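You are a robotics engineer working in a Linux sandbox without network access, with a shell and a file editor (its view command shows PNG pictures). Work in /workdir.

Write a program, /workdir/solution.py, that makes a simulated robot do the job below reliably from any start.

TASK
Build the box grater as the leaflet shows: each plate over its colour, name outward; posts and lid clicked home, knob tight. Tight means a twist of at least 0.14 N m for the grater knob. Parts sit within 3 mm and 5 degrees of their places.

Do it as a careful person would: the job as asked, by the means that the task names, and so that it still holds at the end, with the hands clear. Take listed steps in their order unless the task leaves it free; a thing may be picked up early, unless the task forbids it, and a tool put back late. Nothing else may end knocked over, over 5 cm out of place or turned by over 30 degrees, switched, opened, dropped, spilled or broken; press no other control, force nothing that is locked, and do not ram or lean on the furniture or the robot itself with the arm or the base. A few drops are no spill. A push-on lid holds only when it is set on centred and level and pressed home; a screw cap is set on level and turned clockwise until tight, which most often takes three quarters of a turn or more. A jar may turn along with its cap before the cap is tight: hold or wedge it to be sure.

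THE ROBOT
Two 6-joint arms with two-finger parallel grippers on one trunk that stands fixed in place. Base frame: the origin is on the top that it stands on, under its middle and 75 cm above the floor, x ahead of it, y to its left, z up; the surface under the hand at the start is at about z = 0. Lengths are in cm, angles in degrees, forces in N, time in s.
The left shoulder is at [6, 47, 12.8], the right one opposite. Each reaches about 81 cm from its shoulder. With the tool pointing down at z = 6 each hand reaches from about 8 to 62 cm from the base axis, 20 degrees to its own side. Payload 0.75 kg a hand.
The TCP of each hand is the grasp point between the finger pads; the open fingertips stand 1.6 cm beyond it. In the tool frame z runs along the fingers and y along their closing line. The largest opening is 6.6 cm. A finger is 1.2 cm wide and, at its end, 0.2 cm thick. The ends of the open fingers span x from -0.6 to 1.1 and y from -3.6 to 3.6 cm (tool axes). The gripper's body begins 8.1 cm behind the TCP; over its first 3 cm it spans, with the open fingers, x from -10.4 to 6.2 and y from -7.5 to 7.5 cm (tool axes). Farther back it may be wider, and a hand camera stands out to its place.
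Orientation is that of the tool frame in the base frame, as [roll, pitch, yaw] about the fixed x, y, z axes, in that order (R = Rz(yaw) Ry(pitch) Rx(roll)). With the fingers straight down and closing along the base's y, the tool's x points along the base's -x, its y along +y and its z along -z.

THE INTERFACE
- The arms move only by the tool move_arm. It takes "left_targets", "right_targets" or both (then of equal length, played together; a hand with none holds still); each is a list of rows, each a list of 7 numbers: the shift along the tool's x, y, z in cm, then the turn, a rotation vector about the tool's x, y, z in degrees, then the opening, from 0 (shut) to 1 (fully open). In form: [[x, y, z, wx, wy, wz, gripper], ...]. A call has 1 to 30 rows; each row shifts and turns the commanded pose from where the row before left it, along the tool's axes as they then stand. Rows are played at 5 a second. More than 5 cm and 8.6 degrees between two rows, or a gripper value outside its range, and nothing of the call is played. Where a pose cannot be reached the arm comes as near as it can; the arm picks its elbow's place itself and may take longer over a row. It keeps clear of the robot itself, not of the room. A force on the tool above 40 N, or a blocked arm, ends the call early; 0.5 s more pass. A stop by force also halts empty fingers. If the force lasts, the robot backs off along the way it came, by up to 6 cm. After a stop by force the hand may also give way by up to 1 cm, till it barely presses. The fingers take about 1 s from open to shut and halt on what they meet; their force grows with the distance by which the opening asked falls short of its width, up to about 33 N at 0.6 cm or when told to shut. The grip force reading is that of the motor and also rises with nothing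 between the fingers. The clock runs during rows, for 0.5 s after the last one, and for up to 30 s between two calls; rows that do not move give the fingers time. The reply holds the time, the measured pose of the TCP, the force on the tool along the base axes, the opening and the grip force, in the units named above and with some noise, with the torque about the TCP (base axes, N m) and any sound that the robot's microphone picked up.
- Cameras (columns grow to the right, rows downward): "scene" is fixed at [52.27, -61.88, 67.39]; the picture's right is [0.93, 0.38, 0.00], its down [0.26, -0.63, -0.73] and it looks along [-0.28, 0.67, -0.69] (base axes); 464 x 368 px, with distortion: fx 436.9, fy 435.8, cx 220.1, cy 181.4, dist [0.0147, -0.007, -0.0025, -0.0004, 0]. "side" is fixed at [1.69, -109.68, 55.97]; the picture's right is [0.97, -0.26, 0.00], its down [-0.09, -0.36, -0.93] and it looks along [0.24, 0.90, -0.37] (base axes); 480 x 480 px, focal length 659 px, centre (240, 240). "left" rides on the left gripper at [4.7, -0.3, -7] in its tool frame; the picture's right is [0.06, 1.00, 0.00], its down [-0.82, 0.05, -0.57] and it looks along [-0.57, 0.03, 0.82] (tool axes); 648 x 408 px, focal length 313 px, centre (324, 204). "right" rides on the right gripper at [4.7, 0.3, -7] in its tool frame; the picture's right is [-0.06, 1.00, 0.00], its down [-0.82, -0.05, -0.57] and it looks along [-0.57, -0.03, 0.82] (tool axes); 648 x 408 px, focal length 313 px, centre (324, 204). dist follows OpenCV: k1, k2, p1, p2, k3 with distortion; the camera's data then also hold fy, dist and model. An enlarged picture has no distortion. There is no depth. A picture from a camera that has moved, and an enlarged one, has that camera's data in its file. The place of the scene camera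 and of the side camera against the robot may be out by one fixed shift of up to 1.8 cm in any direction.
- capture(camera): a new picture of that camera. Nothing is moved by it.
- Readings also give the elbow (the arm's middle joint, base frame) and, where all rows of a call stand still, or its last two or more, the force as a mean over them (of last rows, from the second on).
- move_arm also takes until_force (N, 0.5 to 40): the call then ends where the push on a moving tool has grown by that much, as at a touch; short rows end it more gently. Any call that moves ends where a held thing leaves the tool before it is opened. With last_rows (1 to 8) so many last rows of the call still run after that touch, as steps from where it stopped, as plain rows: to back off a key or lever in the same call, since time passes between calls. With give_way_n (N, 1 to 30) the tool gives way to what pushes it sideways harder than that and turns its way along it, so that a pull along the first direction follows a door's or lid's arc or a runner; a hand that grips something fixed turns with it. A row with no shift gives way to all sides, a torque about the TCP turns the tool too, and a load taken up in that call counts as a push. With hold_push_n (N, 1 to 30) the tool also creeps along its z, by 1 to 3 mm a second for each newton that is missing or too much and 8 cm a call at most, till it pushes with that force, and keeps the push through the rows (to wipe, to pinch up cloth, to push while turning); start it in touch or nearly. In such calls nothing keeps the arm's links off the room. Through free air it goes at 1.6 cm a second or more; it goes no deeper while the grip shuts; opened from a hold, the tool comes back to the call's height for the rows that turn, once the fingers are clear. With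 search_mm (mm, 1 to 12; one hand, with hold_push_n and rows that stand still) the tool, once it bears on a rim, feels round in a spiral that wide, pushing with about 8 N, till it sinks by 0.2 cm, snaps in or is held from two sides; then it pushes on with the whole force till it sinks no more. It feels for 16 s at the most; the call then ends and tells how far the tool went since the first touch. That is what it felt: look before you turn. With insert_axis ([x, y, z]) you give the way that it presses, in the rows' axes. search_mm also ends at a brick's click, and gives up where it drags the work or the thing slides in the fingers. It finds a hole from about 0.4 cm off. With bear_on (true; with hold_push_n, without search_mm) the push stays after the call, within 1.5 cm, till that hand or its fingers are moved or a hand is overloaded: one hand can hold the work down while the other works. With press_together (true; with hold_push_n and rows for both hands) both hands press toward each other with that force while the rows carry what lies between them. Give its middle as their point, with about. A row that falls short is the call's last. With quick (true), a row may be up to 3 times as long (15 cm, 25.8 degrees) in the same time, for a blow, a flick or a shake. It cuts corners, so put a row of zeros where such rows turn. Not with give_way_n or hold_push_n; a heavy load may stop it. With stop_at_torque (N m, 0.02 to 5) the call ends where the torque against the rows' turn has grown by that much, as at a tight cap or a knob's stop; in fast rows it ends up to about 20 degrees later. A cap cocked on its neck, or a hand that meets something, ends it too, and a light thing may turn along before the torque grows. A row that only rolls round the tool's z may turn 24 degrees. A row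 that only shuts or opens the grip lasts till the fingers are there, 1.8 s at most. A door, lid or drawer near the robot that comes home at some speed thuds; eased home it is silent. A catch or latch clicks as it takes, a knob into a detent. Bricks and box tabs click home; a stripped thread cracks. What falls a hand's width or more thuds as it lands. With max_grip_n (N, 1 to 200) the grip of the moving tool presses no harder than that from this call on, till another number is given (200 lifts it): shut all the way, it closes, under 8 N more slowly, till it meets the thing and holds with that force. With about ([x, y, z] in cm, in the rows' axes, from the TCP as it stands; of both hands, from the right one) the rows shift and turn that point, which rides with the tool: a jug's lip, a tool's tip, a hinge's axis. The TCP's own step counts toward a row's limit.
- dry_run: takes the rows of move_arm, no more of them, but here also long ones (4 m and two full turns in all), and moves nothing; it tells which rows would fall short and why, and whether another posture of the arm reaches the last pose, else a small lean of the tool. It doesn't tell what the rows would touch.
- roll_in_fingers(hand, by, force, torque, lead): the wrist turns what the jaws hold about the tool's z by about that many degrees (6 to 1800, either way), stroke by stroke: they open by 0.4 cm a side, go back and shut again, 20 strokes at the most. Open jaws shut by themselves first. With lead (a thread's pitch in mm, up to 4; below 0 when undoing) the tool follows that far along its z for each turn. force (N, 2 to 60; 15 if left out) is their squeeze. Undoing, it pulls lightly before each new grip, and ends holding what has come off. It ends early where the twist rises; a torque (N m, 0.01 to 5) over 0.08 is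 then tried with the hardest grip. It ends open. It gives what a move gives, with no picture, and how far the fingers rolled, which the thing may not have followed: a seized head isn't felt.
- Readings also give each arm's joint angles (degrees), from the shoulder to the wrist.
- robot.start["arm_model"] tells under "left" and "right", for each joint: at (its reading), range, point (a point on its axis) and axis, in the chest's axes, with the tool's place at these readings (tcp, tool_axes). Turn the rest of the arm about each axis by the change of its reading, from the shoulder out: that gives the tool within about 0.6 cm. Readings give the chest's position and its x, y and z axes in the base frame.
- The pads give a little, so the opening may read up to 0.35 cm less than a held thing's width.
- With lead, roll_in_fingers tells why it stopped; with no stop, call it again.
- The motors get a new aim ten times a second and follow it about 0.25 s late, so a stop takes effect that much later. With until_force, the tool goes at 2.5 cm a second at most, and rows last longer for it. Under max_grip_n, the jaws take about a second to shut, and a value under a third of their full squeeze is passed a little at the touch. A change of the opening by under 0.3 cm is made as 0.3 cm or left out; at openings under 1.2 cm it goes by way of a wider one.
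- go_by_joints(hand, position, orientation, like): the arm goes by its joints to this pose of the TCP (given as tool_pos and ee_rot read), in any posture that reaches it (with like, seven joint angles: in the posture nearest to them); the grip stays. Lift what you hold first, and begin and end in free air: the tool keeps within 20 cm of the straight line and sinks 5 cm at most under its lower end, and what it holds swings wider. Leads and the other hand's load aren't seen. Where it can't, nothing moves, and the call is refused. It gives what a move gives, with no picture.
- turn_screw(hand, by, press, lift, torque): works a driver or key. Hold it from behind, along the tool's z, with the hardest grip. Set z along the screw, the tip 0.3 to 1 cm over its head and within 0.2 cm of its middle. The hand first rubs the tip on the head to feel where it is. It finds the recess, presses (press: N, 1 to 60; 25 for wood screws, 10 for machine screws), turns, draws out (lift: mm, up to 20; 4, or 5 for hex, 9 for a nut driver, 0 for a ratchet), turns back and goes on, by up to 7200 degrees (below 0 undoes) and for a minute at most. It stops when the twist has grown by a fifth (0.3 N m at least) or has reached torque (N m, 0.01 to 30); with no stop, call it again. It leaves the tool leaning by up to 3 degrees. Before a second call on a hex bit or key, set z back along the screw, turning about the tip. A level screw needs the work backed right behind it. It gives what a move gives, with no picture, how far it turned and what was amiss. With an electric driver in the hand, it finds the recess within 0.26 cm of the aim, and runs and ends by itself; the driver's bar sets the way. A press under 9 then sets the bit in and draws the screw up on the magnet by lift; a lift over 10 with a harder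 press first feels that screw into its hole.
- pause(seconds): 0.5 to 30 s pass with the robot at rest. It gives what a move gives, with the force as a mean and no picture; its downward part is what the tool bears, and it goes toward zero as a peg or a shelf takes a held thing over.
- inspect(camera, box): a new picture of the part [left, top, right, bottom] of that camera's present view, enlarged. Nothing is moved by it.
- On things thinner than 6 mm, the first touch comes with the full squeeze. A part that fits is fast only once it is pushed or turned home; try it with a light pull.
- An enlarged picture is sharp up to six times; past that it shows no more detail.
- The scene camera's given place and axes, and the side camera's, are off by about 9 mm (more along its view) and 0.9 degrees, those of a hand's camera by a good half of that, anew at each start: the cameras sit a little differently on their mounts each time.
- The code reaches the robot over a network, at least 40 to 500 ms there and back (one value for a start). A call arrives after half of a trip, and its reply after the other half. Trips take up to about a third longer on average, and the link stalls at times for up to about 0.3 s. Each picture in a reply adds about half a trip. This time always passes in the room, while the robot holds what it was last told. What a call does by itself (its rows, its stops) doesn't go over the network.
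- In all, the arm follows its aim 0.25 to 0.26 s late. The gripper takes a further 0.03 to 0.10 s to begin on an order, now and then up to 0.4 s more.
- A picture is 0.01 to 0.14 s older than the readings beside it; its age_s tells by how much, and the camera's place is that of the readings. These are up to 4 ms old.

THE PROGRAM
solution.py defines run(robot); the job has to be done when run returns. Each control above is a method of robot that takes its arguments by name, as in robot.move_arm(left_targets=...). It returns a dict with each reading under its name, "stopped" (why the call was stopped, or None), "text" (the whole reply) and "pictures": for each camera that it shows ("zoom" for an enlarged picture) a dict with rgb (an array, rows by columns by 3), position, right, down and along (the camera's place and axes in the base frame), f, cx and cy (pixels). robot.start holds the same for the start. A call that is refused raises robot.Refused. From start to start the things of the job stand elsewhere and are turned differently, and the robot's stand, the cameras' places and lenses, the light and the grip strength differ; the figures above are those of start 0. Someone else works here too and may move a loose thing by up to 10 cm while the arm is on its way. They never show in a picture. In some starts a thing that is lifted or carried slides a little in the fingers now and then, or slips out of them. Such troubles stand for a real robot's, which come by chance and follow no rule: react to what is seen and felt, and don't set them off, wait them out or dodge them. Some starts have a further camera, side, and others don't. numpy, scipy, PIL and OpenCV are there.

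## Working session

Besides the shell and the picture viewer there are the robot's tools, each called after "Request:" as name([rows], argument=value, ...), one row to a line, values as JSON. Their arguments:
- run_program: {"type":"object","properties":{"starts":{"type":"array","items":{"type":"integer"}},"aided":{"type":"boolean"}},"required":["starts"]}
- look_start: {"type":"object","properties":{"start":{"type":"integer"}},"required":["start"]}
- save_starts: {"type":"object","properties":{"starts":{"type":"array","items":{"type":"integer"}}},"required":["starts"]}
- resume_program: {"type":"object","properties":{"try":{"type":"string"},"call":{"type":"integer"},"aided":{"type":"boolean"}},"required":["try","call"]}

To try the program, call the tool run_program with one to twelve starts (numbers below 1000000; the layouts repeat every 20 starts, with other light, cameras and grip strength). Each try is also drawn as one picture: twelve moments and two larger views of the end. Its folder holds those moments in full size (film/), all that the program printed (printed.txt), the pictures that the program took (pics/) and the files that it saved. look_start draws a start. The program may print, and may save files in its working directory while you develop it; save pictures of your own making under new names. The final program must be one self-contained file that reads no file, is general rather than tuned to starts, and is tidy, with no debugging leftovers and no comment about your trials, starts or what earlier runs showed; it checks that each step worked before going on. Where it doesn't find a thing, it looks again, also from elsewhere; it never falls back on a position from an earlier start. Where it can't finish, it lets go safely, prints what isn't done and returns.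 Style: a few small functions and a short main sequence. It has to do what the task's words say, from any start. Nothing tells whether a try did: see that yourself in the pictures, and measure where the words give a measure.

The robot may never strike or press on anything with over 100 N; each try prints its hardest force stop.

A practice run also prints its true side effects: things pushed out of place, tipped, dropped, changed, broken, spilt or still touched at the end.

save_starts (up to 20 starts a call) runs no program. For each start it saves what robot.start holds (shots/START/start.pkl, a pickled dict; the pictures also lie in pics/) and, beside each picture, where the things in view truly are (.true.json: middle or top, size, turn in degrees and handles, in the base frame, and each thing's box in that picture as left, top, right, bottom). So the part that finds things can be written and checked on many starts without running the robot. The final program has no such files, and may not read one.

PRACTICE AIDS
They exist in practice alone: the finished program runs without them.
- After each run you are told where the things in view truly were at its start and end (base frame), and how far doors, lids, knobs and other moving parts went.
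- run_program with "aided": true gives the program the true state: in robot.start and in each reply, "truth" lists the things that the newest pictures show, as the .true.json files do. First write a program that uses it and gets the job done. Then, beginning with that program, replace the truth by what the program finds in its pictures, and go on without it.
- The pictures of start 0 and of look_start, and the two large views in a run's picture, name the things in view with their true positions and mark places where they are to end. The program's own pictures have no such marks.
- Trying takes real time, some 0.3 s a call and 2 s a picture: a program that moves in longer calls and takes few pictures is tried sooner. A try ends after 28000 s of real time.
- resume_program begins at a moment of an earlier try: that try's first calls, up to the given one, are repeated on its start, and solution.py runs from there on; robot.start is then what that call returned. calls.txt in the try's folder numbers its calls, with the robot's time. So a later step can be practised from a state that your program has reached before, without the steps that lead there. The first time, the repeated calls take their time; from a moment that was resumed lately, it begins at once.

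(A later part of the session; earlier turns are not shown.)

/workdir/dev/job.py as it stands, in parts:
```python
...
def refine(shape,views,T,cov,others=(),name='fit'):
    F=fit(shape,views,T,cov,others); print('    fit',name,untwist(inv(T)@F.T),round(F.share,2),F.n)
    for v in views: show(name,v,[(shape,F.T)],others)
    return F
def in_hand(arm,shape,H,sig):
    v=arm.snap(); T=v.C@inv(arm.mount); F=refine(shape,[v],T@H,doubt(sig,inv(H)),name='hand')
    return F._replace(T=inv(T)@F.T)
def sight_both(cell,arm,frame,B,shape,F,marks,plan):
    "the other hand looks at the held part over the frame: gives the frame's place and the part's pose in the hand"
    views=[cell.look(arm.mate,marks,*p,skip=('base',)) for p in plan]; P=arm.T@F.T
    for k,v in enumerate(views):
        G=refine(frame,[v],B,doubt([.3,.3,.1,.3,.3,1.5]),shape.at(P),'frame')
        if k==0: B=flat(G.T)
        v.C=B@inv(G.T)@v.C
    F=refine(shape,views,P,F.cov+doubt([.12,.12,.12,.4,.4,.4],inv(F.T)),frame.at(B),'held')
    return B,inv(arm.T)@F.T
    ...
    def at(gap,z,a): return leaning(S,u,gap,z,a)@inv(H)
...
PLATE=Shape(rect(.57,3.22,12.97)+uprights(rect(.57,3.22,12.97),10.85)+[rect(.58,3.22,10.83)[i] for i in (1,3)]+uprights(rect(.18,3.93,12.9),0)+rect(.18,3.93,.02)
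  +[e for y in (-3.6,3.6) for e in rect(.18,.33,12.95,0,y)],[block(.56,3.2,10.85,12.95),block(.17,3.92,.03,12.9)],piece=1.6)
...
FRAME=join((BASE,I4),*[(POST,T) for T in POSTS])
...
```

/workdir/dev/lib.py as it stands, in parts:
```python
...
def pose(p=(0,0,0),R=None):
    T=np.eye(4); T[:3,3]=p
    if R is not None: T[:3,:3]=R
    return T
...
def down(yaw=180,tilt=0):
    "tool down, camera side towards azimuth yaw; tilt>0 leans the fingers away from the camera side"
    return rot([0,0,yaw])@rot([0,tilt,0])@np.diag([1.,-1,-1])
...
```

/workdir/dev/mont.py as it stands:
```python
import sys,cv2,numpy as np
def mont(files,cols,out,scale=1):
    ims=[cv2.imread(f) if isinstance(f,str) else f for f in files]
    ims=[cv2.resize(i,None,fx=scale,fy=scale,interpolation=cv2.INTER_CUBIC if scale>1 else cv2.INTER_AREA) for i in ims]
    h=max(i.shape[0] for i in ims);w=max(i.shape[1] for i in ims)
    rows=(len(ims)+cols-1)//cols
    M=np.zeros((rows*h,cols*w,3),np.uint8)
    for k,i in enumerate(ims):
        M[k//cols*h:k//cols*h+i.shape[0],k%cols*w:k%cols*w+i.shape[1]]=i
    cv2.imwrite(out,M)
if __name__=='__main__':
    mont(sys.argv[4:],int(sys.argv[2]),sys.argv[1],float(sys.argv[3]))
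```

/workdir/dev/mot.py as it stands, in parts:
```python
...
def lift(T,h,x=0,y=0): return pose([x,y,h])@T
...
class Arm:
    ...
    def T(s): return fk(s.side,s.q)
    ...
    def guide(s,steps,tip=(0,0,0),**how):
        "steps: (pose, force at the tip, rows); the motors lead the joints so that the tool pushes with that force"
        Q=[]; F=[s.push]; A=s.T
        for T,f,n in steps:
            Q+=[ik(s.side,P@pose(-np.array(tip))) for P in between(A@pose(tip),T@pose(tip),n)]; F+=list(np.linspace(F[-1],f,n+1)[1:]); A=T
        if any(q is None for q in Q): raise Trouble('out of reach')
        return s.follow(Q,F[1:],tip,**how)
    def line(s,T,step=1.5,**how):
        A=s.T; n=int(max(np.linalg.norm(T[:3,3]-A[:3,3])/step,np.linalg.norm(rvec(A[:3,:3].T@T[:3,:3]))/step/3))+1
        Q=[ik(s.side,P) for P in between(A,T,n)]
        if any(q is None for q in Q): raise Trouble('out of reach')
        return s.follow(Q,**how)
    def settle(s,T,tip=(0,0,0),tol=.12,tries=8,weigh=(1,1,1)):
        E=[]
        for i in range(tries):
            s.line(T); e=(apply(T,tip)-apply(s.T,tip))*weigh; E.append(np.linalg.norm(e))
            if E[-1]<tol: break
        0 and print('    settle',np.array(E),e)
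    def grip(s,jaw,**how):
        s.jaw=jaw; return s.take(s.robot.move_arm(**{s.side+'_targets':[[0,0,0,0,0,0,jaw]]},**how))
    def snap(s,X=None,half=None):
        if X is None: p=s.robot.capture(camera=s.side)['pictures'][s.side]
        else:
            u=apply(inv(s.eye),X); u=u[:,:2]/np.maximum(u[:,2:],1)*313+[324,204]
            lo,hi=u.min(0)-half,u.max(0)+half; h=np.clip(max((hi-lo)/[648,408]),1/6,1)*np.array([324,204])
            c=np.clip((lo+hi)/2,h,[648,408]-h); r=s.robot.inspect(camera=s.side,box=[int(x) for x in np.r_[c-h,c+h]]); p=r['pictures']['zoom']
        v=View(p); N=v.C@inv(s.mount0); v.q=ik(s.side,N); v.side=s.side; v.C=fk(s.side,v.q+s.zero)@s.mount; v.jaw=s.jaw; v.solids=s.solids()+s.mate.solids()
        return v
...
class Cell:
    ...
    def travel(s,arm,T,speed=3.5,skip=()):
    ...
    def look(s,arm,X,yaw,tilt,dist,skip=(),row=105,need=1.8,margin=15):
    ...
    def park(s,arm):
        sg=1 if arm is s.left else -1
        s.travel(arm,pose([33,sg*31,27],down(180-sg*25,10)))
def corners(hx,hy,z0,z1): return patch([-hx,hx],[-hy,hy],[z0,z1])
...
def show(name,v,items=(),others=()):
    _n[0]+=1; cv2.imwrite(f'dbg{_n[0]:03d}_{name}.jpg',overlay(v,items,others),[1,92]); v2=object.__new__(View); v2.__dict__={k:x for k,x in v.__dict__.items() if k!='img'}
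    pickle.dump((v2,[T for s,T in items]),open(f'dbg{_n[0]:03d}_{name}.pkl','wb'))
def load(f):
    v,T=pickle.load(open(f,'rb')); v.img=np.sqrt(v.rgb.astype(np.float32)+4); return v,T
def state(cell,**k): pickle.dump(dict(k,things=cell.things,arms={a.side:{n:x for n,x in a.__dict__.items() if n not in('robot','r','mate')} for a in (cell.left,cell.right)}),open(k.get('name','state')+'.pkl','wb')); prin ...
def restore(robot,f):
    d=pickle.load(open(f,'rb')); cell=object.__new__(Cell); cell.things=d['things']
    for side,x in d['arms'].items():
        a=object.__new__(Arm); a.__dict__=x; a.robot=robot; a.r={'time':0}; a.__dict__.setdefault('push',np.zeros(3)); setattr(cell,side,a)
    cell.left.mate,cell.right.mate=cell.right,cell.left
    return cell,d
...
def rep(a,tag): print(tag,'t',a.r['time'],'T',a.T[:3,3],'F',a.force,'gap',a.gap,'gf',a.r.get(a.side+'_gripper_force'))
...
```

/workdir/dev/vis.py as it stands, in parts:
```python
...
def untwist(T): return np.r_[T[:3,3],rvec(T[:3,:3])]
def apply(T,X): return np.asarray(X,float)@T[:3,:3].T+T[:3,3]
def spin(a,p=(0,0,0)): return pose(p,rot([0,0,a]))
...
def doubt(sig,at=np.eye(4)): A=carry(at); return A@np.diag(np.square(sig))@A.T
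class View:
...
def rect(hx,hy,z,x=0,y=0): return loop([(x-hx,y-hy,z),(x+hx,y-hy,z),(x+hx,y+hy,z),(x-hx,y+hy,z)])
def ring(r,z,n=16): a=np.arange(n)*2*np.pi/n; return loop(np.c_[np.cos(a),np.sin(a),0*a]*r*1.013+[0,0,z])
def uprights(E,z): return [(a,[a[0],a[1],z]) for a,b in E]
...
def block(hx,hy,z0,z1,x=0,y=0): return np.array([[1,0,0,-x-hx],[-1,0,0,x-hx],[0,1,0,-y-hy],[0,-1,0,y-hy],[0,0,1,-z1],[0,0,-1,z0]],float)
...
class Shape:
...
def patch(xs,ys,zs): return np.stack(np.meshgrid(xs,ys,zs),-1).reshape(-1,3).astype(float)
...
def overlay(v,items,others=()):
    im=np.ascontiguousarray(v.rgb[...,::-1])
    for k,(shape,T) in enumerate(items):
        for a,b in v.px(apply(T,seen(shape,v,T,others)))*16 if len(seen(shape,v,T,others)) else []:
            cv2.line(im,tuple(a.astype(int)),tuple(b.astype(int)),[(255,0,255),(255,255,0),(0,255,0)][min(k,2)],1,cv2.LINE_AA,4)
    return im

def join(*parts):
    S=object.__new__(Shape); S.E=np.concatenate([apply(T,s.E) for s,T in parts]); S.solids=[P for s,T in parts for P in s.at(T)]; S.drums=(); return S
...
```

Request:
resume_program(try="028_start1", call=158)

```text
start 1: the program ran to its end; ended at 601 s after 106 calls; force stops 0; side effects: none; picture: runs/030_start1/film.png
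truly, at the start (base frame, cm): grater base middle [31.0, -12.0, 1.5], turned -90.0 degrees; coarse grating plate middle [38.5, -30.5, 7.3], turned -92.0 degrees; medium grating plate middle [26.5, -30.0, 7.3], turned -92.0 degrees; fine grating plate middle [44.5, -30.8, 7.3], turned -92.0 degrees; zest grating plate middle [32.5, -30.3, 7.3], turned -92.0 degrees; grooved post middle [43.0, 17.1, 8.8], turned -90.0 degrees; grooved post middle [43.0, 12.1, 8.8], turned -90.0 degrees; grooved post middle [43.0, 7.1, 8.8], turned -90.0 degrees; grooved post middle [43.0, 2.1, 8.8], turned -90.0 degrees; grater lid middle [31.3, 15.0, 3.0], turned -171.0 degrees; grater knob middle [43.7, 29.5, 1.9], turned -2.0 degrees; grater frame board middle [34.5, 9.6, 1.4], turned -90.0 degrees; grater plate board middle [35.6, -34.4, 1.4], turned -92.0 degrees; grater leaflet middle [61.6, -14.1, 13.3], turned -89.0 degrees; checked towel middle [64.1, 35.4, 1.9], its own corners [[60.2, 45.6, 0.1], [54.9, 36.1, 0.1], [71.9, 30.1, 1.0], [72.2, 33.5, 0.1]], 22% lying open
truly, at the end (base frame, cm): grater base middle [31.0, -11.7, 1.5], turned -90.0 degrees; coarse grating plate middle [26.4, -11.8, 9.5], turned -90.0 degrees; medium grating plate middle [31.0, -16.3, 9.5], turned 0.0 degrees; fine grating plate middle [35.5, -11.8, 9.5], turned 91.0 degrees; zest grating plate middle [31.0, -7.2, 9.5], turned 180.0 degrees; grooved post middle [26.5, -16.2, 9.4], turned -90.0 degrees; grooved post middle [35.5, -16.2, 9.4], turned -90.0 degrees; grooved post middle [26.5, -7.2, 9.4], turned -89.0 degrees; grooved post middle [35.5, -7.2, 9.4], turned -89.0 degrees; grater lid middle [31.3, 15.0, 3.0], turned -171.0 degrees; grater knob middle [43.7, 29.5, 1.9], turned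 -2.0 degrees; grater plate board middle [35.6, -34.4, 1.4], turned -92.0 degrees; grater frame board middle [34.5, 9.6, 1.4], turned -90.0 degrees; grater leaflet middle [61.6, -14.1, 13.3], turned -89.0 degrees; checked towel middle [64.1, 35.4, 1.9], its own corners [[60.2, 45.6, 0.1], [54.9, 36.1, 0.1], [71.9, 30.1, 1.0], [72.2, 33.5, 0.1]], 22% lying open
2.9]
  end [  0.06   0.08 -14.32   0.13  -0.05   0.14] [ 2.4  1.6 10.1]
== orange
    fit plate [-0.37  0.09  0.01 -0.49 -0.02 -0.12] 0.97 31
    fit hand [-0.05 -0.44 -0.02 -1.1   0.2   0.05] 0.98 42
    fit hand [ 0.04 -0.07 -0.   -0.19 -0.16  0.09] 1.0 41
    fit frame [ 0.03  0.06 -0.04  0.12  0.07 -0.33] 1.0 81
    fit frame [ 0.02  0.04  0.08  0.09 -0.03  0.33] 0.96 92
    fit held [ 0.02  0.18 -0.02  1.44 -0.14 -0.44] 1.0 38
  tap [ 0.01 -0.01 -0.85 -0.02  0.01 -0.12] [5.4 6.8 4.8]
  slide [ 0.02 -0.01 -1.9  -0.02 -0.    0.14] [4.2 6.8 3.9]
  slide [ 0.   -0.01 -3.95 -0.   -0.01  0.17] [4.7 5.7 2. ]
  slide [-0.    0.02 -6.81  0.1  -0.01  0.04] [2.5 1.6 2.2]
  slide [-0.    0.02 -9.99 -0.02 -0.19 -0.01] [-0.1  1.7  3.1]
  slide [  0.04  -0.01 -13.02  -0.05  -0.17   0.16] [0.2 0.3 2.1]
  end [ -0.02   0.09 -14.41   0.14  -0.17   0.14] [ 1.8  1.2 10. ]
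== yellow
    fit plate [-0.18  0.18  0.05  0.22 -0.15 -0.25] 0.96 28
    fit hand [-0.11  0.73 -0.13  2.65  1.04 -0.54] 0.88 33
    fit hand [-0.1  -0.54  0.03 -1.77  0.6   0.64] 1.0 34
    fit frame [-0.02 -0.08 -0.09 -0.    0.    0.23] 0.97 183
    fit frame [ 0.13 -0.07  0.02 -0.01 -0.07  0.04] 0.98 178
    fit held [-0.04 -0.09  0.01 -0.74  0.18  0.03] 0.95 38
  tap [ 0.   -0.06 -0.81  0.06  0.27  0.15] [3.9 9.2 5. ]
  slide [ 0.04 -0.04 -2.03  0.15  0.26 -0.18] [4.6 9.2 3.2]
  slide [ 0.01 -0.01 -4.04  0.05  0.29  0.46] [3.3 8.4 3.4]
  slide [ 0.01 -0.   -6.99  0.05  0.19  0.58] [3.3 8.5 1.8]
  slide [ -0.08   0.03 -10.25   0.19   0.44   0.14] [-2.4 -4.5 -1.5]
  slide [  0.08  -0.04 -12.98   0.12   0.25   0.28] [ 0.1 -0.3  2.5]
  end [  0.18  -0.12 -14.36  -0.08  -0.12   0.13] [-0.7  2.7  9.7]
== red
    fit plate [-0.28  0.12 -0.06  0.07  0.12 -0.19] 1.0 35
    fit hand [-0.08  0.35  0.02  1.71  1.03  0.02] 1.0 39
    fit hand [-0.05  0.04  0.02  0.07  0.24  0.23] 1.0 34
    fit frame [ 0.03 -0.01 -0.04 -0.12 -0.03 -0.05] 0.97 118
    fit frame [ 0.08 -0.09 -0.   -0.1  -0.11  0.11] 0.95 195
    fit held [ 0.24 -0.32 -0.05 -1.52 -0.19  0.05] 1.0 46
  tap [ 0.06  0.05 -0.8  -0.09 -0.11 -0.12] [5.  6.7 3.6]
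  slide [ 0.01  0.06 -1.99 -0.07  0.   -0.06] [4.2 5.  3.1]
  slide [ 0.01  0.03 -3.95  0.03 -0.09 -0.03] [3.7 5.8 3.7]
  slide [ 0.03  0.03 -6.99  0.14 -0.08  0.05] [1.7 2.7 2.7]
  slide [  0.06   0.03 -10.04   0.13  -0.18   0.04] [0.9 1.9 2. ]
  slide [  0.06   0.01 -13.07   0.12  -0.2    0.11] [0.8 0.5 3.1]
  end [ -0.01  -0.08 -14.41  -0.18   0.     0.16] [-0.7 -0.4  8.4]
STATE s5 time 600.6
```

```bash
cd /workdir; tail -1 runs/030_start1/calls.txt; cd runs/005_start4/pics; python3 ../../../dev/mont.py /workdir/dev/m1.png 3 0.7 005_zoom.png 010_zoom.png 011_zoom.png 017_zoom.png 018_zoom.png 024_zoom.png 025_zoom.png 031_zoom.png 037_zoom.png
```

```text
264 600.6 s move_arm
```

View /workdir/dev/m1.png

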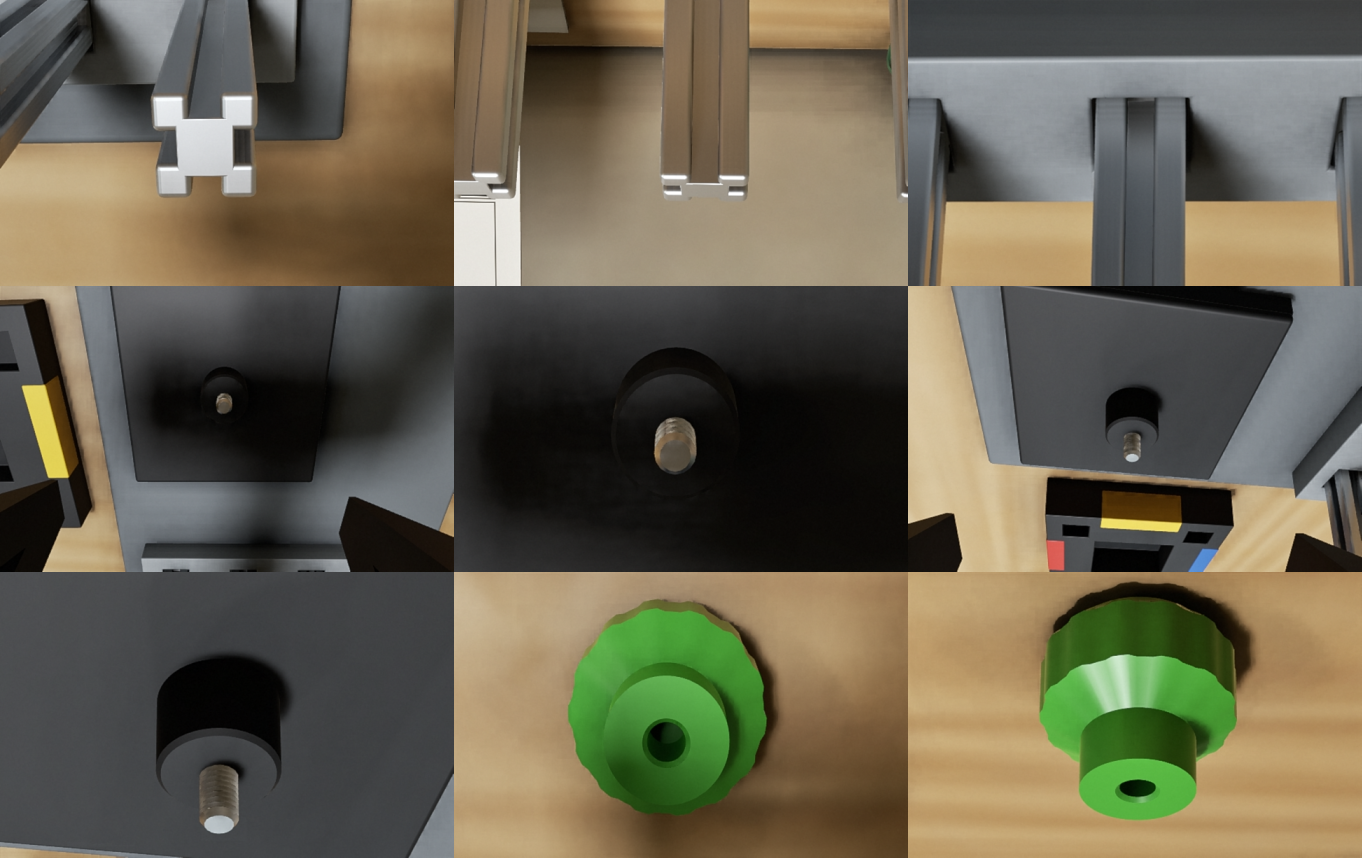

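```bash
cd /workdir; cat >> dev/job.py <<'E'
LID=Shape(rect(5.78,5.78,1.38)+rect(5.78,5.78,.02)+uprights(rect(5.78,5.78,1.38),0)+ring(1.17,2.95)+ring(1.2,1.42)+ring(.35,4.28,8),[block(5.76,5.76,.03,1.36)],[(1.2,1.4,2.9),(.4,3,4.25)],piece=2)
GRATER=join((FRAME,I4),*[(PLATE,spin(90*k)@pose([4.5,0,3])) for k in range(4)])
E
cat > solution.py <<'E'
import sys; sys.path.insert(0,'/workdir/dev')
from job import *
def run(robot):
    cell,d=restore(robot,'/workdir/runs/030_start1/s5.pkl'); L,R=cell.left,cell.right; B=d['B']
    P=spin(9,[31.3,15,.8]); cell.things.pop('lid'); L.jaw=.75
    v=cell.look(L,apply(P,corners(6,6,0,4)),120,20,22); P=refine(LID,[v],P,doubt([.3,.3,.1,1,1,2]),name='lid').T; print(untwist(P))
    G=pose([0,0,2.95],down(110,45))
    cell.travel(L,lift(P@G,3)); P=refine(LID,[L.snap()],P,doubt([.15,.15,.1,.5,.5,1]),name='lid').T
    L.settle(P@G); rep(L,'at'); L.grip(0); rep(L,'grip'); H=inv(L.T)@P
    L.line(lift(L.T,4),step=.6); L.load=np.c_[apply(H,patch([-4.8,-1.6,1.6,4.8],[-4.8,-1.6,1.6,4.8],[.7])),[1.5]*16]
    F=in_hand(L,LID,H,[.2,.1,.2,1,4,2]); H=F.T; S=lift(B,17.4)
    cell.travel(L,lift(S,7)@inv(H)); state(cell,B=B,H=H,name='s6')
    for p in ((250,75,20),(215,70,22)):
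        try: v=cell.look(R,apply(S,corners(5,5,2,8)),*p,skip=('base',)); refine(LID,[v],L.T@H,doubt([.3,.3,.3,2,2,2]),name='under')
        except Trouble as e: print(e)
    A=pose([0,0,0],rot([-40,0,0])); L.line(lift(S,13)@A@inv(H)); v=R.snap(); show('u',v)
    v=cell.look(R,apply(lift(S,13),corners(5,5,-3,3)),260,65,22); refine(LID,[v],L.T@H,doubt([.3,.3,.3,2,2,2]),name='under')
E
```

```text
(no output)
```

Request:
resume_program(try="030_start1", call=264)

```text
start 1: the program ran to its end; ended at 643 s after 23 calls; force stops 0; side effects: gr lid is still touched; picture: runs/031_start1/film.png
truly, at the start (base frame, cm): grater base middle [31.0, -12.0, 1.5], turned -90.0 degrees; coarse grating plate middle [38.5, -30.5, 7.3], turned -92.0 degrees; medium grating plate middle [26.5, -30.0, 7.3], turned -92.0 degrees; fine grating plate middle [44.5, -30.8, 7.3], turned -92.0 degrees; zest grating plate middle [32.5, -30.3, 7.3], turned -92.0 degrees; grooved post middle [43.0, 17.1, 8.8], turned -90.0 degrees; grooved post middle [43.0, 12.1, 8.8], turned -90.0 degrees; grooved post middle [43.0, 7.1, 8.8], turned -90.0 degrees; grooved post middle [43.0, 2.1, 8.8], turned -90.0 degrees; grater lid middle [31.3, 15.0, 3.0], turned -171.0 degrees; grater knob middle [43.7, 29.5, 1.9], turned -2.0 degrees; grater frame board middle [34.5, 9.6, 1.4], turned -90.0 degrees; grater plate board middle [35.6, -34.4, 1.4], turned -92.0 degrees; grater leaflet middle [61.6, -14.1, 13.3], turned -89.0 degrees; checked towel middle [64.1, 35.4, 1.9], its own corners [[60.2, 45.6, 0.1], [54.9, 36.1, 0.1], [71.9, 30.1, 1.0], [72.2, 33.5, 0.1]], 22% lying open
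truly, at the end (base frame, cm): grater base middle [31.0, -11.7, 1.5], turned -90.0 degrees; coarse grating plate middle [26.4, -11.8, 9.5], turned -90.0 degrees; medium grating plate middle [31.0, -16.3, 9.5], turned 0.0 degrees; fine grating plate middle [35.5, -11.8, 9.5], turned 91.0 degrees; zest grating plate middle [31.0, -7.2, 9.5], turned 180.0 degrees; grooved post middle [26.5, -16.2, 9.4], turned -90.0 degrees; grooved post middle [35.5, -16.2, 9.4], turned -90.0 degrees; grooved post middle [26.5, -7.2, 9.4], turned -89.0 degrees; grooved post middle [35.5, -7.2, 9.4], turned -89.0 degrees; grater lid middle [31.1, -10.4, 31.8], turned -178.0 degrees; grater knob middle [43.7, 29.5, 1.9], turned -2.0 degrees; grater plate board middle [35.6, -34.4, 1.4], turned -92.0 degrees; grater frame board middle [34.5, 9.6, 1.4], turned -90.0 degrees; grater leaflet middle [61.6, -14.1, 13.3], turned -89.0 degrees
    fit lid [-0.03 -0.14 -0.05  1.26  0.85  0.11] 0.88 60
[31.29 14.85  0.75  1.19  0.95  9.11]
    fit lid [ 0.02 -0.12  0.02  0.22 -0.23 -0.48] 0.78 41
at t 618.9 T [31.4  14.65  3.79] F [ 1.1 -1.5  0.5] gap 4.9 gf 0.0
grip t 620.3 T [31.44 14.65  3.82] F [ 1.3 -1.   0.1] gap 2.44 gf 26.0
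    fit hand [-0.01  0.56 -0.18  6.42  0.87 -2.32] 0.8 41
STATE s6 time 628.9
    fit under [ 0.3  -0.01 -0.41 -1.05 -1.39 -0.85] 0.56 45
    fit under [ 0.1   0.47  0.07  1.79 -0.96  1.05] 0.66 32
    fit under [ 0.1  -0.21  0.13 -6.87 -1.21  1.94] 1.0 26
```

```bash
cd /workdir/runs/031_start1; ls dbg*jpg; python3 ../../dev/mont.py /workdir/dev/m1.png 2 1 dbg001*jpg dbg002*jpg dbg003*jpg dbg004*jpg dbg006*jpg dbg007*jpg
```

```text
dbg001_lid.jpg
dbg002_lid.jpg
dbg003_hand.jpg
dbg004_under.jpg
dbg005_under.jpg
dbg006_u.jpg
dbg007_under.jpg
```

View /workdir/dev/m1.png

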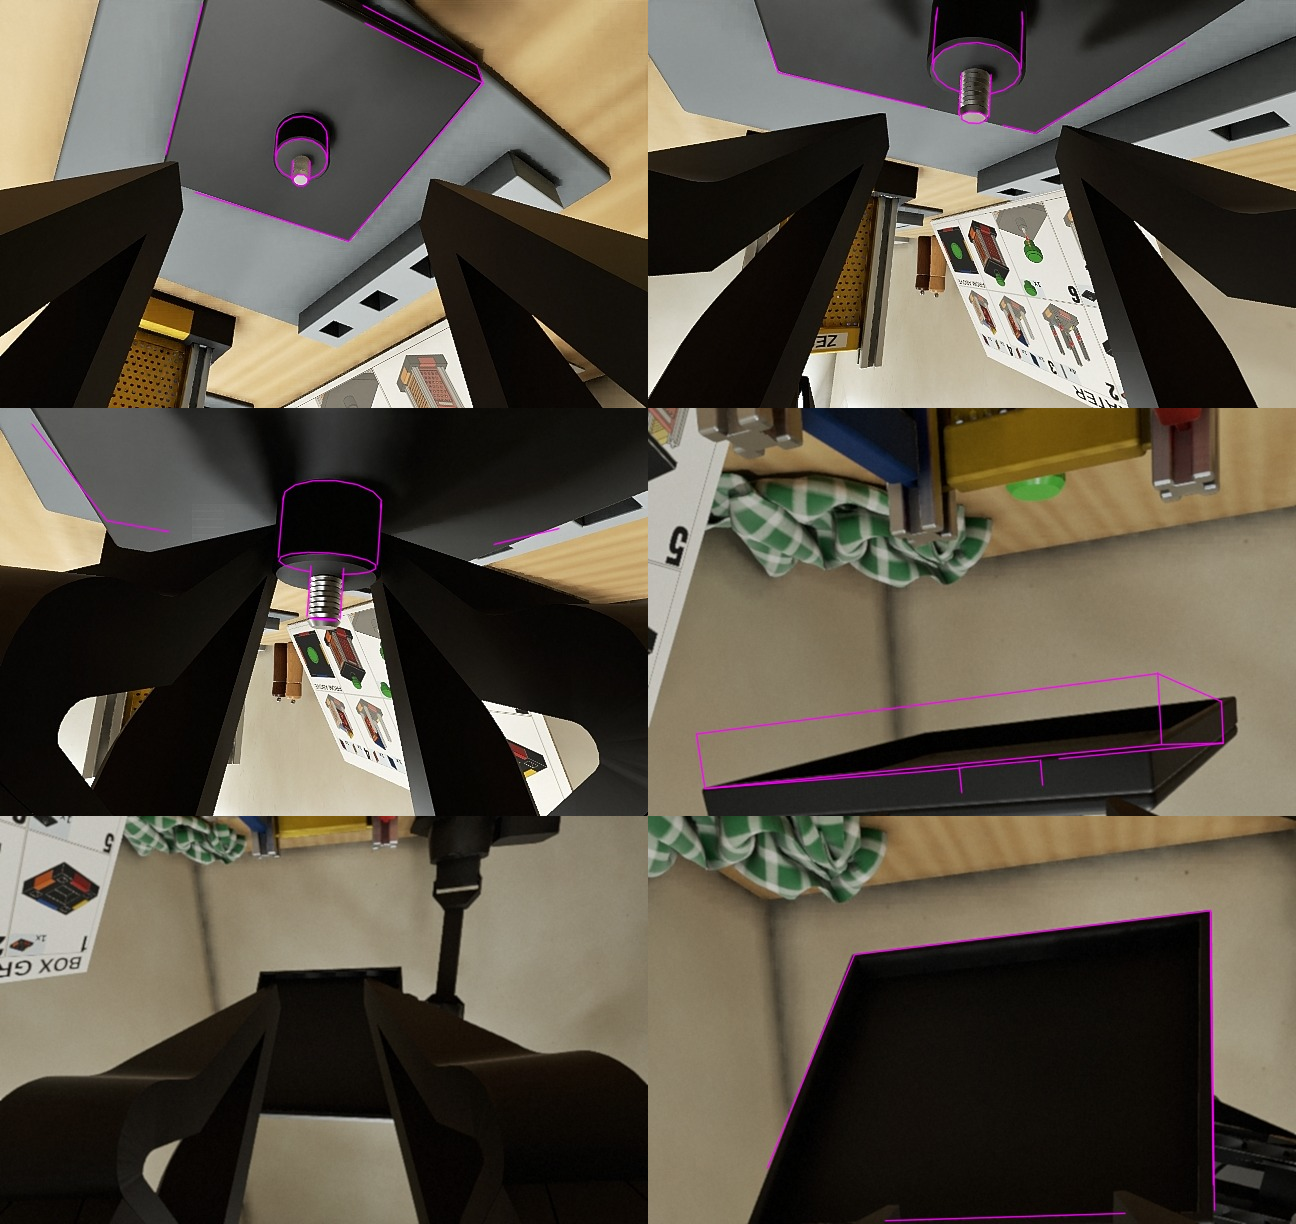

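```bash
cd /workdir/dev; cat > t11.py <<'E'
from job import *
D='/workdir/runs/031_start1/'
V=[load(D+f) for f in ('dbg001_lid.pkl','dbg002_lid.pkl','dbg003_hand.pkl','dbg005_under.pkl','dbg007_under.pkl')]
def lid(t,r,h,s=.4): return Shape(rect(5.78,5.78,t-.02)+rect(5.78,5.78,.02)+uprights(rect(5.78,5.78,t),0)+ring(r-.13,h)+ring(r,h-.13)+ring(r,t+.02)+ring(s-.06,4.3,8),[block(5.76,5.76,.03,t-.04)],[(r,t,h-.15),(s,h,4.25)],piece=2)
for t,r,h in ((1.4,1.3,3.0),(1.3,1.3,3.1),(1.5,1.3,3.1),(1.3,1.3,2.9)):
    S=lid(t,r,h); P=spin(9,[31.3,15,.8]); out=[]
    for v,_ in V[:2]:
        F=fit(S,[v],P,doubt([.3,.3,.2,.5,.5,1])); out.append(F); print(t,r,h,untwist(F.T),round(F.share,2),F.n)
S=lid(1.4,1.3,3.0); ims=[]
for v,T in V[:2]:
    F=fit(S,[v],P,doubt([.3,.3,.2,.5,.5,1])); v2=View(dict(rgb=cv2.resize((np.clip(v.rgb/255.,0,1)**.5*255).astype(np.uint8),None,fx=2,fy=2,interpolation=cv2.INTER_CUBIC),f=v.f*2,cx=(v.c[0]+.5)*2,cy=(v.c[1]+.5)*2),v.C); ims.append(overlay(v2,[(S,F.T)])[:500,300:1050])
for v,T in V[3:]: ims.append((np.clip(v.rgb[...,::-1]/120.,0,1)**.6*255).astype(np.uint8))
from mont import mont
mont(ims,2,'m1.png',1)
E
python3 t11.py
```

```text
1.4 1.3 3.0 [31.31 14.84  0.72  0.94  0.7   9.1 ] 0.96 74
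1.4 1.3 3.0 [31.31 14.74  0.77  1.12  0.6   8.65] 0.84 55
1.3 1.3 3.1 [31.33 14.84  0.73  0.4   0.18  8.77] 0.99 73
1.3 1.3 3.1 [31.26 14.84  0.84  0.4   0.27  8.98] 0.96 54
1.5 1.3 3.1 [31.3  14.85  0.65  1.07  0.86  9.08] 0.95 74
1.5 1.3 3.1 [31.22 14.93  0.84  1.68  0.61  7.98] 0.88 56
1.3 1.3 2.9 [31.32 14.83  0.79  0.8   0.54  9.17] 0.97 74
1.3 1.3 2.9 [31.25 14.83  0.82  0.28  0.17  9.08] 0.72 54
```

View /workdir/dev/m1.png

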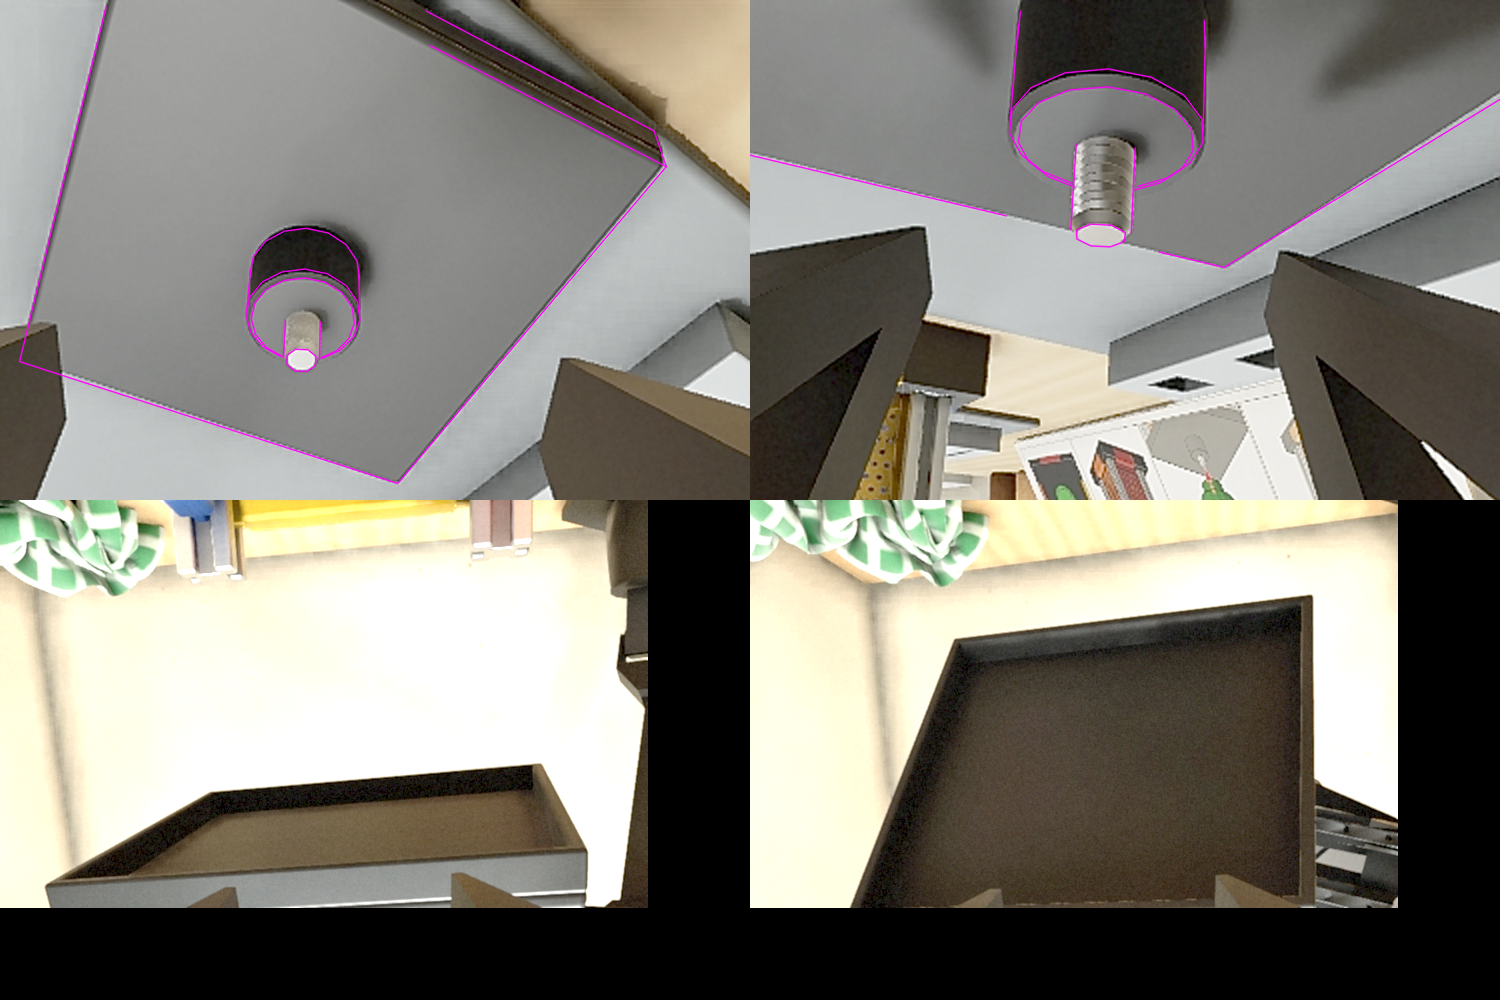

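```bash
cd /workdir; python3 - <<'E'
s=open('dev/job.py').read()
i=s.index('LID=Shape'); j=s.index('GRATER=')
s=s[:i]+"LID=Shape(rect(5.77,5.77,1.28)+rect(5.79,5.79,.02)+uprights(rect(5.78,5.78,1.28),0)+ring(1.17,3.1)+ring(1.3,2.97)+ring(1.3,1.32)+ring(.34,4.3,8),[block(5.75,5.75,.03,1.26)],[(1.3,1.3,2.95),(.4,3.1,4.25)],piece=2)\n"+s[j:]
s+='''
def cap_frame(cell,arm,S,H):
    tip=H[:3,3]; at=lambda z:lift(S,z)@inv(H); where=lambda:untwist(inv(S)@arm.T@H)
    for k in range(2):
        arm.settle(at(.3),tip,.08,weigh=(1,1,.3))
        arm.guide([(at(-.1),Z,1),(at(-.7),DOWN,1)],tip,rest=False); print('  tap',where(),arm.force)
        if where()[2]<-.4: break
        arm.line(at(.8))
    else: return False
    for f in (6,12,18,24,30):
        arm.guide([(at(-.9),DOWN*f,3)],tip,rest=False); print('  push',where(),arm.force); heard=arm.heard
        if heard: break
    arm.guide([(arm.T,Z,3)],tip); return heard
'''
open('dev/job.py','w').write(s)
E
cat > solution.py <<'E'
import sys; sys.path.insert(0,'/workdir/dev')
from job import *
def run(robot):
    cell,d=restore(robot,'/workdir/runs/030_start1/s5.pkl'); L,R=cell.left,cell.right; B=d['B']
    P=spin(9,[31.3,15,.8]); cell.things.pop('lid'); L.jaw=.75
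    v=cell.look(L,apply(P,corners(6,6,0,4)),120,20,24); P=refine(LID,[v],P,doubt([.3,.3,.1,1,1,2]),name='lid').T; print(untwist(P))
    G=pose([0,0,3.0],down(110,45))
    cell.travel(L,lift(P@G,3)); P=refine(LID,[L.snap()],P,doubt([.15,.15,.1,.5,.5,.5]),name='lid').T
    L.settle(P@G); rep(L,'at'); L.grip(0); rep(L,'grip'); H=inv(L.T)@P
    L.line(lift(L.T,4),step=.6); L.load=np.c_[apply(H,patch([-4.8,-1.6,1.6,4.8],[-4.8,-1.6,1.6,4.8],[.7])),[1.5]*16]
    cell.travel(L,lift(B,21)@inv(H))
    for k in range(3):
        S=lift(B,17.4); L.line(lift(S,1)@inv(H)); F=in_hand(L,LID,H,[.1,.1,.1,.5,3,.5])
        B,H=sight_both(cell,R.mate,GRATER,B,LID,F,apply(S,corners(6,6,-5,3)),[(225,30,25),(305,30,25)])
        if k==0: state(cell,B=B,H=H,name='s6')
        if cap_frame(cell,L,lift(B,17.4),H): break
    L.load=np.zeros((0,4)); L.grip(.75); L.line(lift(L.T,4)); cell.things['base']+=[block(5.8,5.8,16,18)@inv(B),block(1.3,1.3,16,21)@inv(B)]
    cell.park(L); v=cell.look(R,apply(S,corners(6,6,-5,3)),260,40,25); refine(LID,[v],lift(B,16.6),doubt([.3,.3,.3,1,1,1]),name='end')
    state(cell,B=B,name='s7')
E
```

```text
(no output)
```

Request:
resume_program(try="030_start1", call=264)

```text
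start 1: the program ran to its end; ended at 668 s after 34 calls; force stops 0; side effects: none; picture: runs/032_start1/film.png
truly, at the start (base frame, cm): grater base middle [31.0, -12.0, 1.5], turned -90.0 degrees; coarse grating plate middle [38.5, -30.5, 7.3], turned -92.0 degrees; medium grating plate middle [26.5, -30.0, 7.3], turned -92.0 degrees; fine grating plate middle [44.5, -30.8, 7.3], turned -92.0 degrees; zest grating plate middle [32.5, -30.3, 7.3], turned -92.0 degrees; grooved post middle [43.0, 17.1, 8.8], turned -90.0 degrees; grooved post middle [43.0, 12.1, 8.8], turned -90.0 degrees; grooved post middle [43.0, 7.1, 8.8], turned -90.0 degrees; grooved post middle [43.0, 2.1, 8.8], turned -90.0 degrees; grater lid middle [31.3, 15.0, 3.0], turned -171.0 degrees; grater knob middle [43.7, 29.5, 1.9], turned -2.0 degrees; grater frame board middle [34.5, 9.6, 1.4], turned -90.0 degrees; grater plate board middle [35.6, -34.4, 1.4], turned -92.0 degrees; grater leaflet middle [61.6, -14.1, 13.3], turned -89.0 degrees; checked towel middle [64.1, 35.4, 1.9], its own corners [[60.2, 45.6, 0.1], [54.9, 36.1, 0.1], [71.9, 30.1, 1.0], [72.2, 33.5, 0.1]], 22% lying open
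truly, at the end (base frame, cm): grater base middle [31.0, -11.7, 1.5], turned -90.0 degrees; coarse grating plate middle [26.4, -11.8, 9.5], turned -90.0 degrees; medium grating plate middle [31.0, -16.3, 9.5], turned 0.0 degrees; fine grating plate middle [35.5, -11.8, 9.5], turned 91.0 degrees; zest grating plate middle [31.0, -7.2, 9.5], turned 180.0 degrees; grooved post middle [26.5, -16.2, 9.4], turned -90.0 degrees; grooved post middle [35.5, -16.2, 9.4], turned -90.0 degrees; grooved post middle [26.5, -7.2, 9.4], turned -89.0 degrees; grooved post middle [35.5, -7.2, 9.4], turned -89.0 degrees; grater lid middle [31.0, -11.7, 18.8], turned -180.0 degrees; grater knob middle [43.7, 29.5, 1.9], turned -2.0 degrees; grater plate board middle [35.6, -34.4, 1.4], turned -92.0 degrees; grater frame board middle [34.5, 9.6, 1.4], turned -90.0 degrees; grater leaflet middle [61.6, -14.1, 13.3], turned -89.0 degrees; checked towel middle [64.1, 35.4, 1.9], its own corners [[60.2, 45.6, 0.1], [54.9, 36.1, 0.1], [71.9, 30.1, 1.0], [72.2, 33.5, 0.1]], 22% lying open
    fit lid [-0.02 -0.12 -0.04  0.47  0.11 -0.24] 0.92 75
[31.3  14.88  0.76  0.46  0.15  8.76]
    fit lid [-0.05 -0.04  0.09 -0.06  0.09  0.12] 0.94 54
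at t 613.3 T [31.33 14.74  3.84] F [ 3.  -1.6 -2.5] gap 4.9 gf 0.1
grip t 614.7 T [31.41 14.78  3.89] F [ 2.6 -1.2  0.3] gap 2.48 gf 26.2
    fit hand [ 0.19 -0.06  0.03 -1.32 -0.89  0.42] 0.87 54
    fit frame [ 0.02 -0.01  0.12 -0.11 -0.1   0.47] 0.99 99
    fit frame [-0.08  0.02  0.07 -0.1   0.05 -0.22] 0.99 94
    fit held [ 0.04 -0.11  0.14  0.46 -0.04  0.07] 0.89 149
STATE s6 time 632.0
  tap [ 0.03 -0.14 -0.48 -0.28 -0.21  0.07] [-0.3 -0.3  4.5]
  push [ 0.06 -0.17 -0.52 -0.55 -0.68 -0.09] [ 2.3 -3.5  5.5]
  push [ 0.04 -0.09 -0.58 -0.49 -0.21  0.  ] [ 2.2 -4.7 14.3]
   ! ['heard: snap']
  push [ 0.06 -0.12 -0.65 -0.4  -0.48 -0.03] [ 1.4 -3.2 17.8]
    fit end [ 0.04  0.14 -0.06 -0.52  0.4  -0.18] 0.83 88
STATE s7 time 667.5
```

```bash
cd /workdir; tail -1 runs/032_start1/calls.txt; cat >> dev/job.py <<'E'
KNOB=Shape(ring(1.3,.02)+ring(1.3,1.3)+ring(2.35,2.0,20)+ring(2.35,3.7,20)+ring(.55,0,8),[],[(1.3,.03,2),(2.35,2.05,3.68)])
E
cat > solution.py <<'E'
import sys; sys.path.insert(0,'/workdir/dev')
from job import *
def run(robot):
    cell,d=restore(robot,'/workdir/runs/032_start1/s7.pkl'); L,R=cell.left,cell.right; B=d['B']
    P=pose([43.7,29.5,0]); cell.things.pop('knob'); L.jaw=1; still=[1e-3]*3
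    for p in ((150,15,16),(120,45,14)):
        v=cell.look(L,apply(P,corners(2.4,2.4,0,4)),*p); P=refine(KNOB,[v],P,doubt([.3,.3,.05,.3,.3,.01]),name='knob').T; print(untwist(P))
    G=pose([0,0,3.0],down(125,45))
    cell.travel(L,lift(P@G,4)); L.settle(P@G); rep(L,'at'); L.grip(0); rep(L,'grip'); H=inv(L.T)@P
    L.line(lift(L.T,4),step=.6); L.load=np.c_[apply(H,[[0,0,2.6],[0,0,1]]),[2.6,1.5]]
    S=lift(B,20.9); S=S@spin(-12); cell.travel(L,lift(S,3)@inv(H)); L.line(lift(S,1)@inv(H)); F=in_hand(L,KNOB,H,[.2,.1,.2,.5,3,.5])
    B2,H=sight_both(cell,L,LID,lift(B,16.6),KNOB,F,apply(S,corners(4,4,-3,4)),[(225,50,18),(305,50,18)])
    state(cell,B=B,H=H,name='s8')
E
sed -i 's/if k==0: B=flat(G.T)/if k==0: B=flat(G.T,B[2,3])/' dev/job.py
```

```text
298 667.7 s inspect
```

Request:
resume_program(try="032_start1", call=298)

```text
start 1: the program ran to its end; ended at 705 s after 16 calls; force stops 0; side effects: gr knob is still touched; picture: runs/033_start1/film.png
truly, at the start (base frame, cm): grater base middle [31.0, -12.0, 1.5], turned -90.0 degrees; coarse grating plate middle [38.5, -30.5, 7.3], turned -92.0 degrees; medium grating plate middle [26.5, -30.0, 7.3], turned -92.0 degrees; fine grating plate middle [44.5, -30.8, 7.3], turned -92.0 degrees; zest grating plate middle [32.5, -30.3, 7.3], turned -92.0 degrees; grooved post middle [43.0, 17.1, 8.8], turned -90.0 degrees; grooved post middle [43.0, 12.1, 8.8], turned -90.0 degrees; grooved post middle [43.0, 7.1, 8.8], turned -90.0 degrees; grooved post middle [43.0, 2.1, 8.8], turned -90.0 degrees; grater lid middle [31.3, 15.0, 3.0], turned -171.0 degrees; grater knob middle [43.7, 29.5, 1.9], turned -2.0 degrees; grater frame board middle [34.5, 9.6, 1.4], turned -90.0 degrees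; grater plate board middle [35.6, -34.4, 1.4], turned -92.0 degrees; grater leaflet middle [61.6, -14.1, 13.3], turned -89.0 degrees; checked towel middle [64.1, 35.4, 1.9], its own corners [[60.2, 45.6, 0.1], [54.9, 36.1, 0.1], [71.9, 30.1, 1.0], [72.2, 33.5, 0.1]], 22% lying open
truly, at the end (base frame, cm): grater base middle [31.0, -11.7, 1.5], turned -90.0 degrees; coarse grating plate middle [26.4, -11.8, 9.5], turned -90.0 degrees; medium grating plate middle [31.0, -16.3, 9.5], turned 0.0 degrees; fine grating plate middle [35.5, -11.8, 9.5], turned 91.0 degrees; zest grating plate middle [31.0, -7.2, 9.5], turned 180.0 degrees; grooved post middle [26.5, -16.2, 9.4], turned -90.0 degrees; grooved post middle [35.5, -16.2, 9.4], turned -90.0 degrees; grooved post middle [26.5, -7.2, 9.4], turned -89.0 degrees; grooved post middle [35.5, -7.2, 9.4], turned -89.0 degrees; grater lid middle [31.0, -11.7, 18.8], turned -180.0 degrees; grater knob middle [31.1, -12.0, 24.0], turned -14.0 degrees; grater plate board middle [35.6, -34.4, 1.4], turned -92.0 degrees; grater leaflet middle [61.6, -14.1, 13.3], turned -89.0 degrees; grater frame board middle [34.5, 9.6, 1.4], turned -90.0 degrees
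    fit knob [-0.04 -0.06 -0.05 -0.1  -0.21 -0.  ] 0.7 33
[43.66 29.44 -0.05 -0.1  -0.21 -0.  ]
    fit knob [ 0.03  0.02 -0.01  0.07  0.08  0.  ] 0.76 46
[43.69 29.46 -0.06 -0.04 -0.14  0.  ]
at t 681.4 T [43.71 29.54  2.85] F [ 2.7  0.5 -2.7] gap 6.57 gf 0.0
grip t 683.3 T [43.71 29.51  2.86] F [ 4.2 -0.2 -0.7] gap 4.6 gf 25.5
    fit hand [-0.04  0.14  0.08 -0.11  0.33 -0.  ] 0.76 46
    fit frame [ 0.06  0.11  0.05 -0.15  0.39 -0.14] 0.84 73
    fit frame [-0.07 -0.16 -0.01 -0.38 -0.24 -0.01] 0.94 67
    fit held [ 0.13 -0.09 -0.03  1.59  0.53 -0.  ] 0.75 77
STATE s8 time 704.3
```

```bash
cd /workdir/runs/033_start1; ls dbg*jpg; python3 ../../dev/mont.py /workdir/dev/m1.png 2 1 dbg001*jpg dbg002*jpg dbg003*jpg dbg004*jpg dbg006*jpg dbg007*jpg; tail -1 calls.txt
```

```text
dbg001_knob.jpg
dbg002_knob.jpg
dbg003_hand.jpg
dbg004_frame.jpg
dbg005_frame.jpg
dbg006_held.jpg
dbg007_held.jpg
314 704.6 s inspect
```

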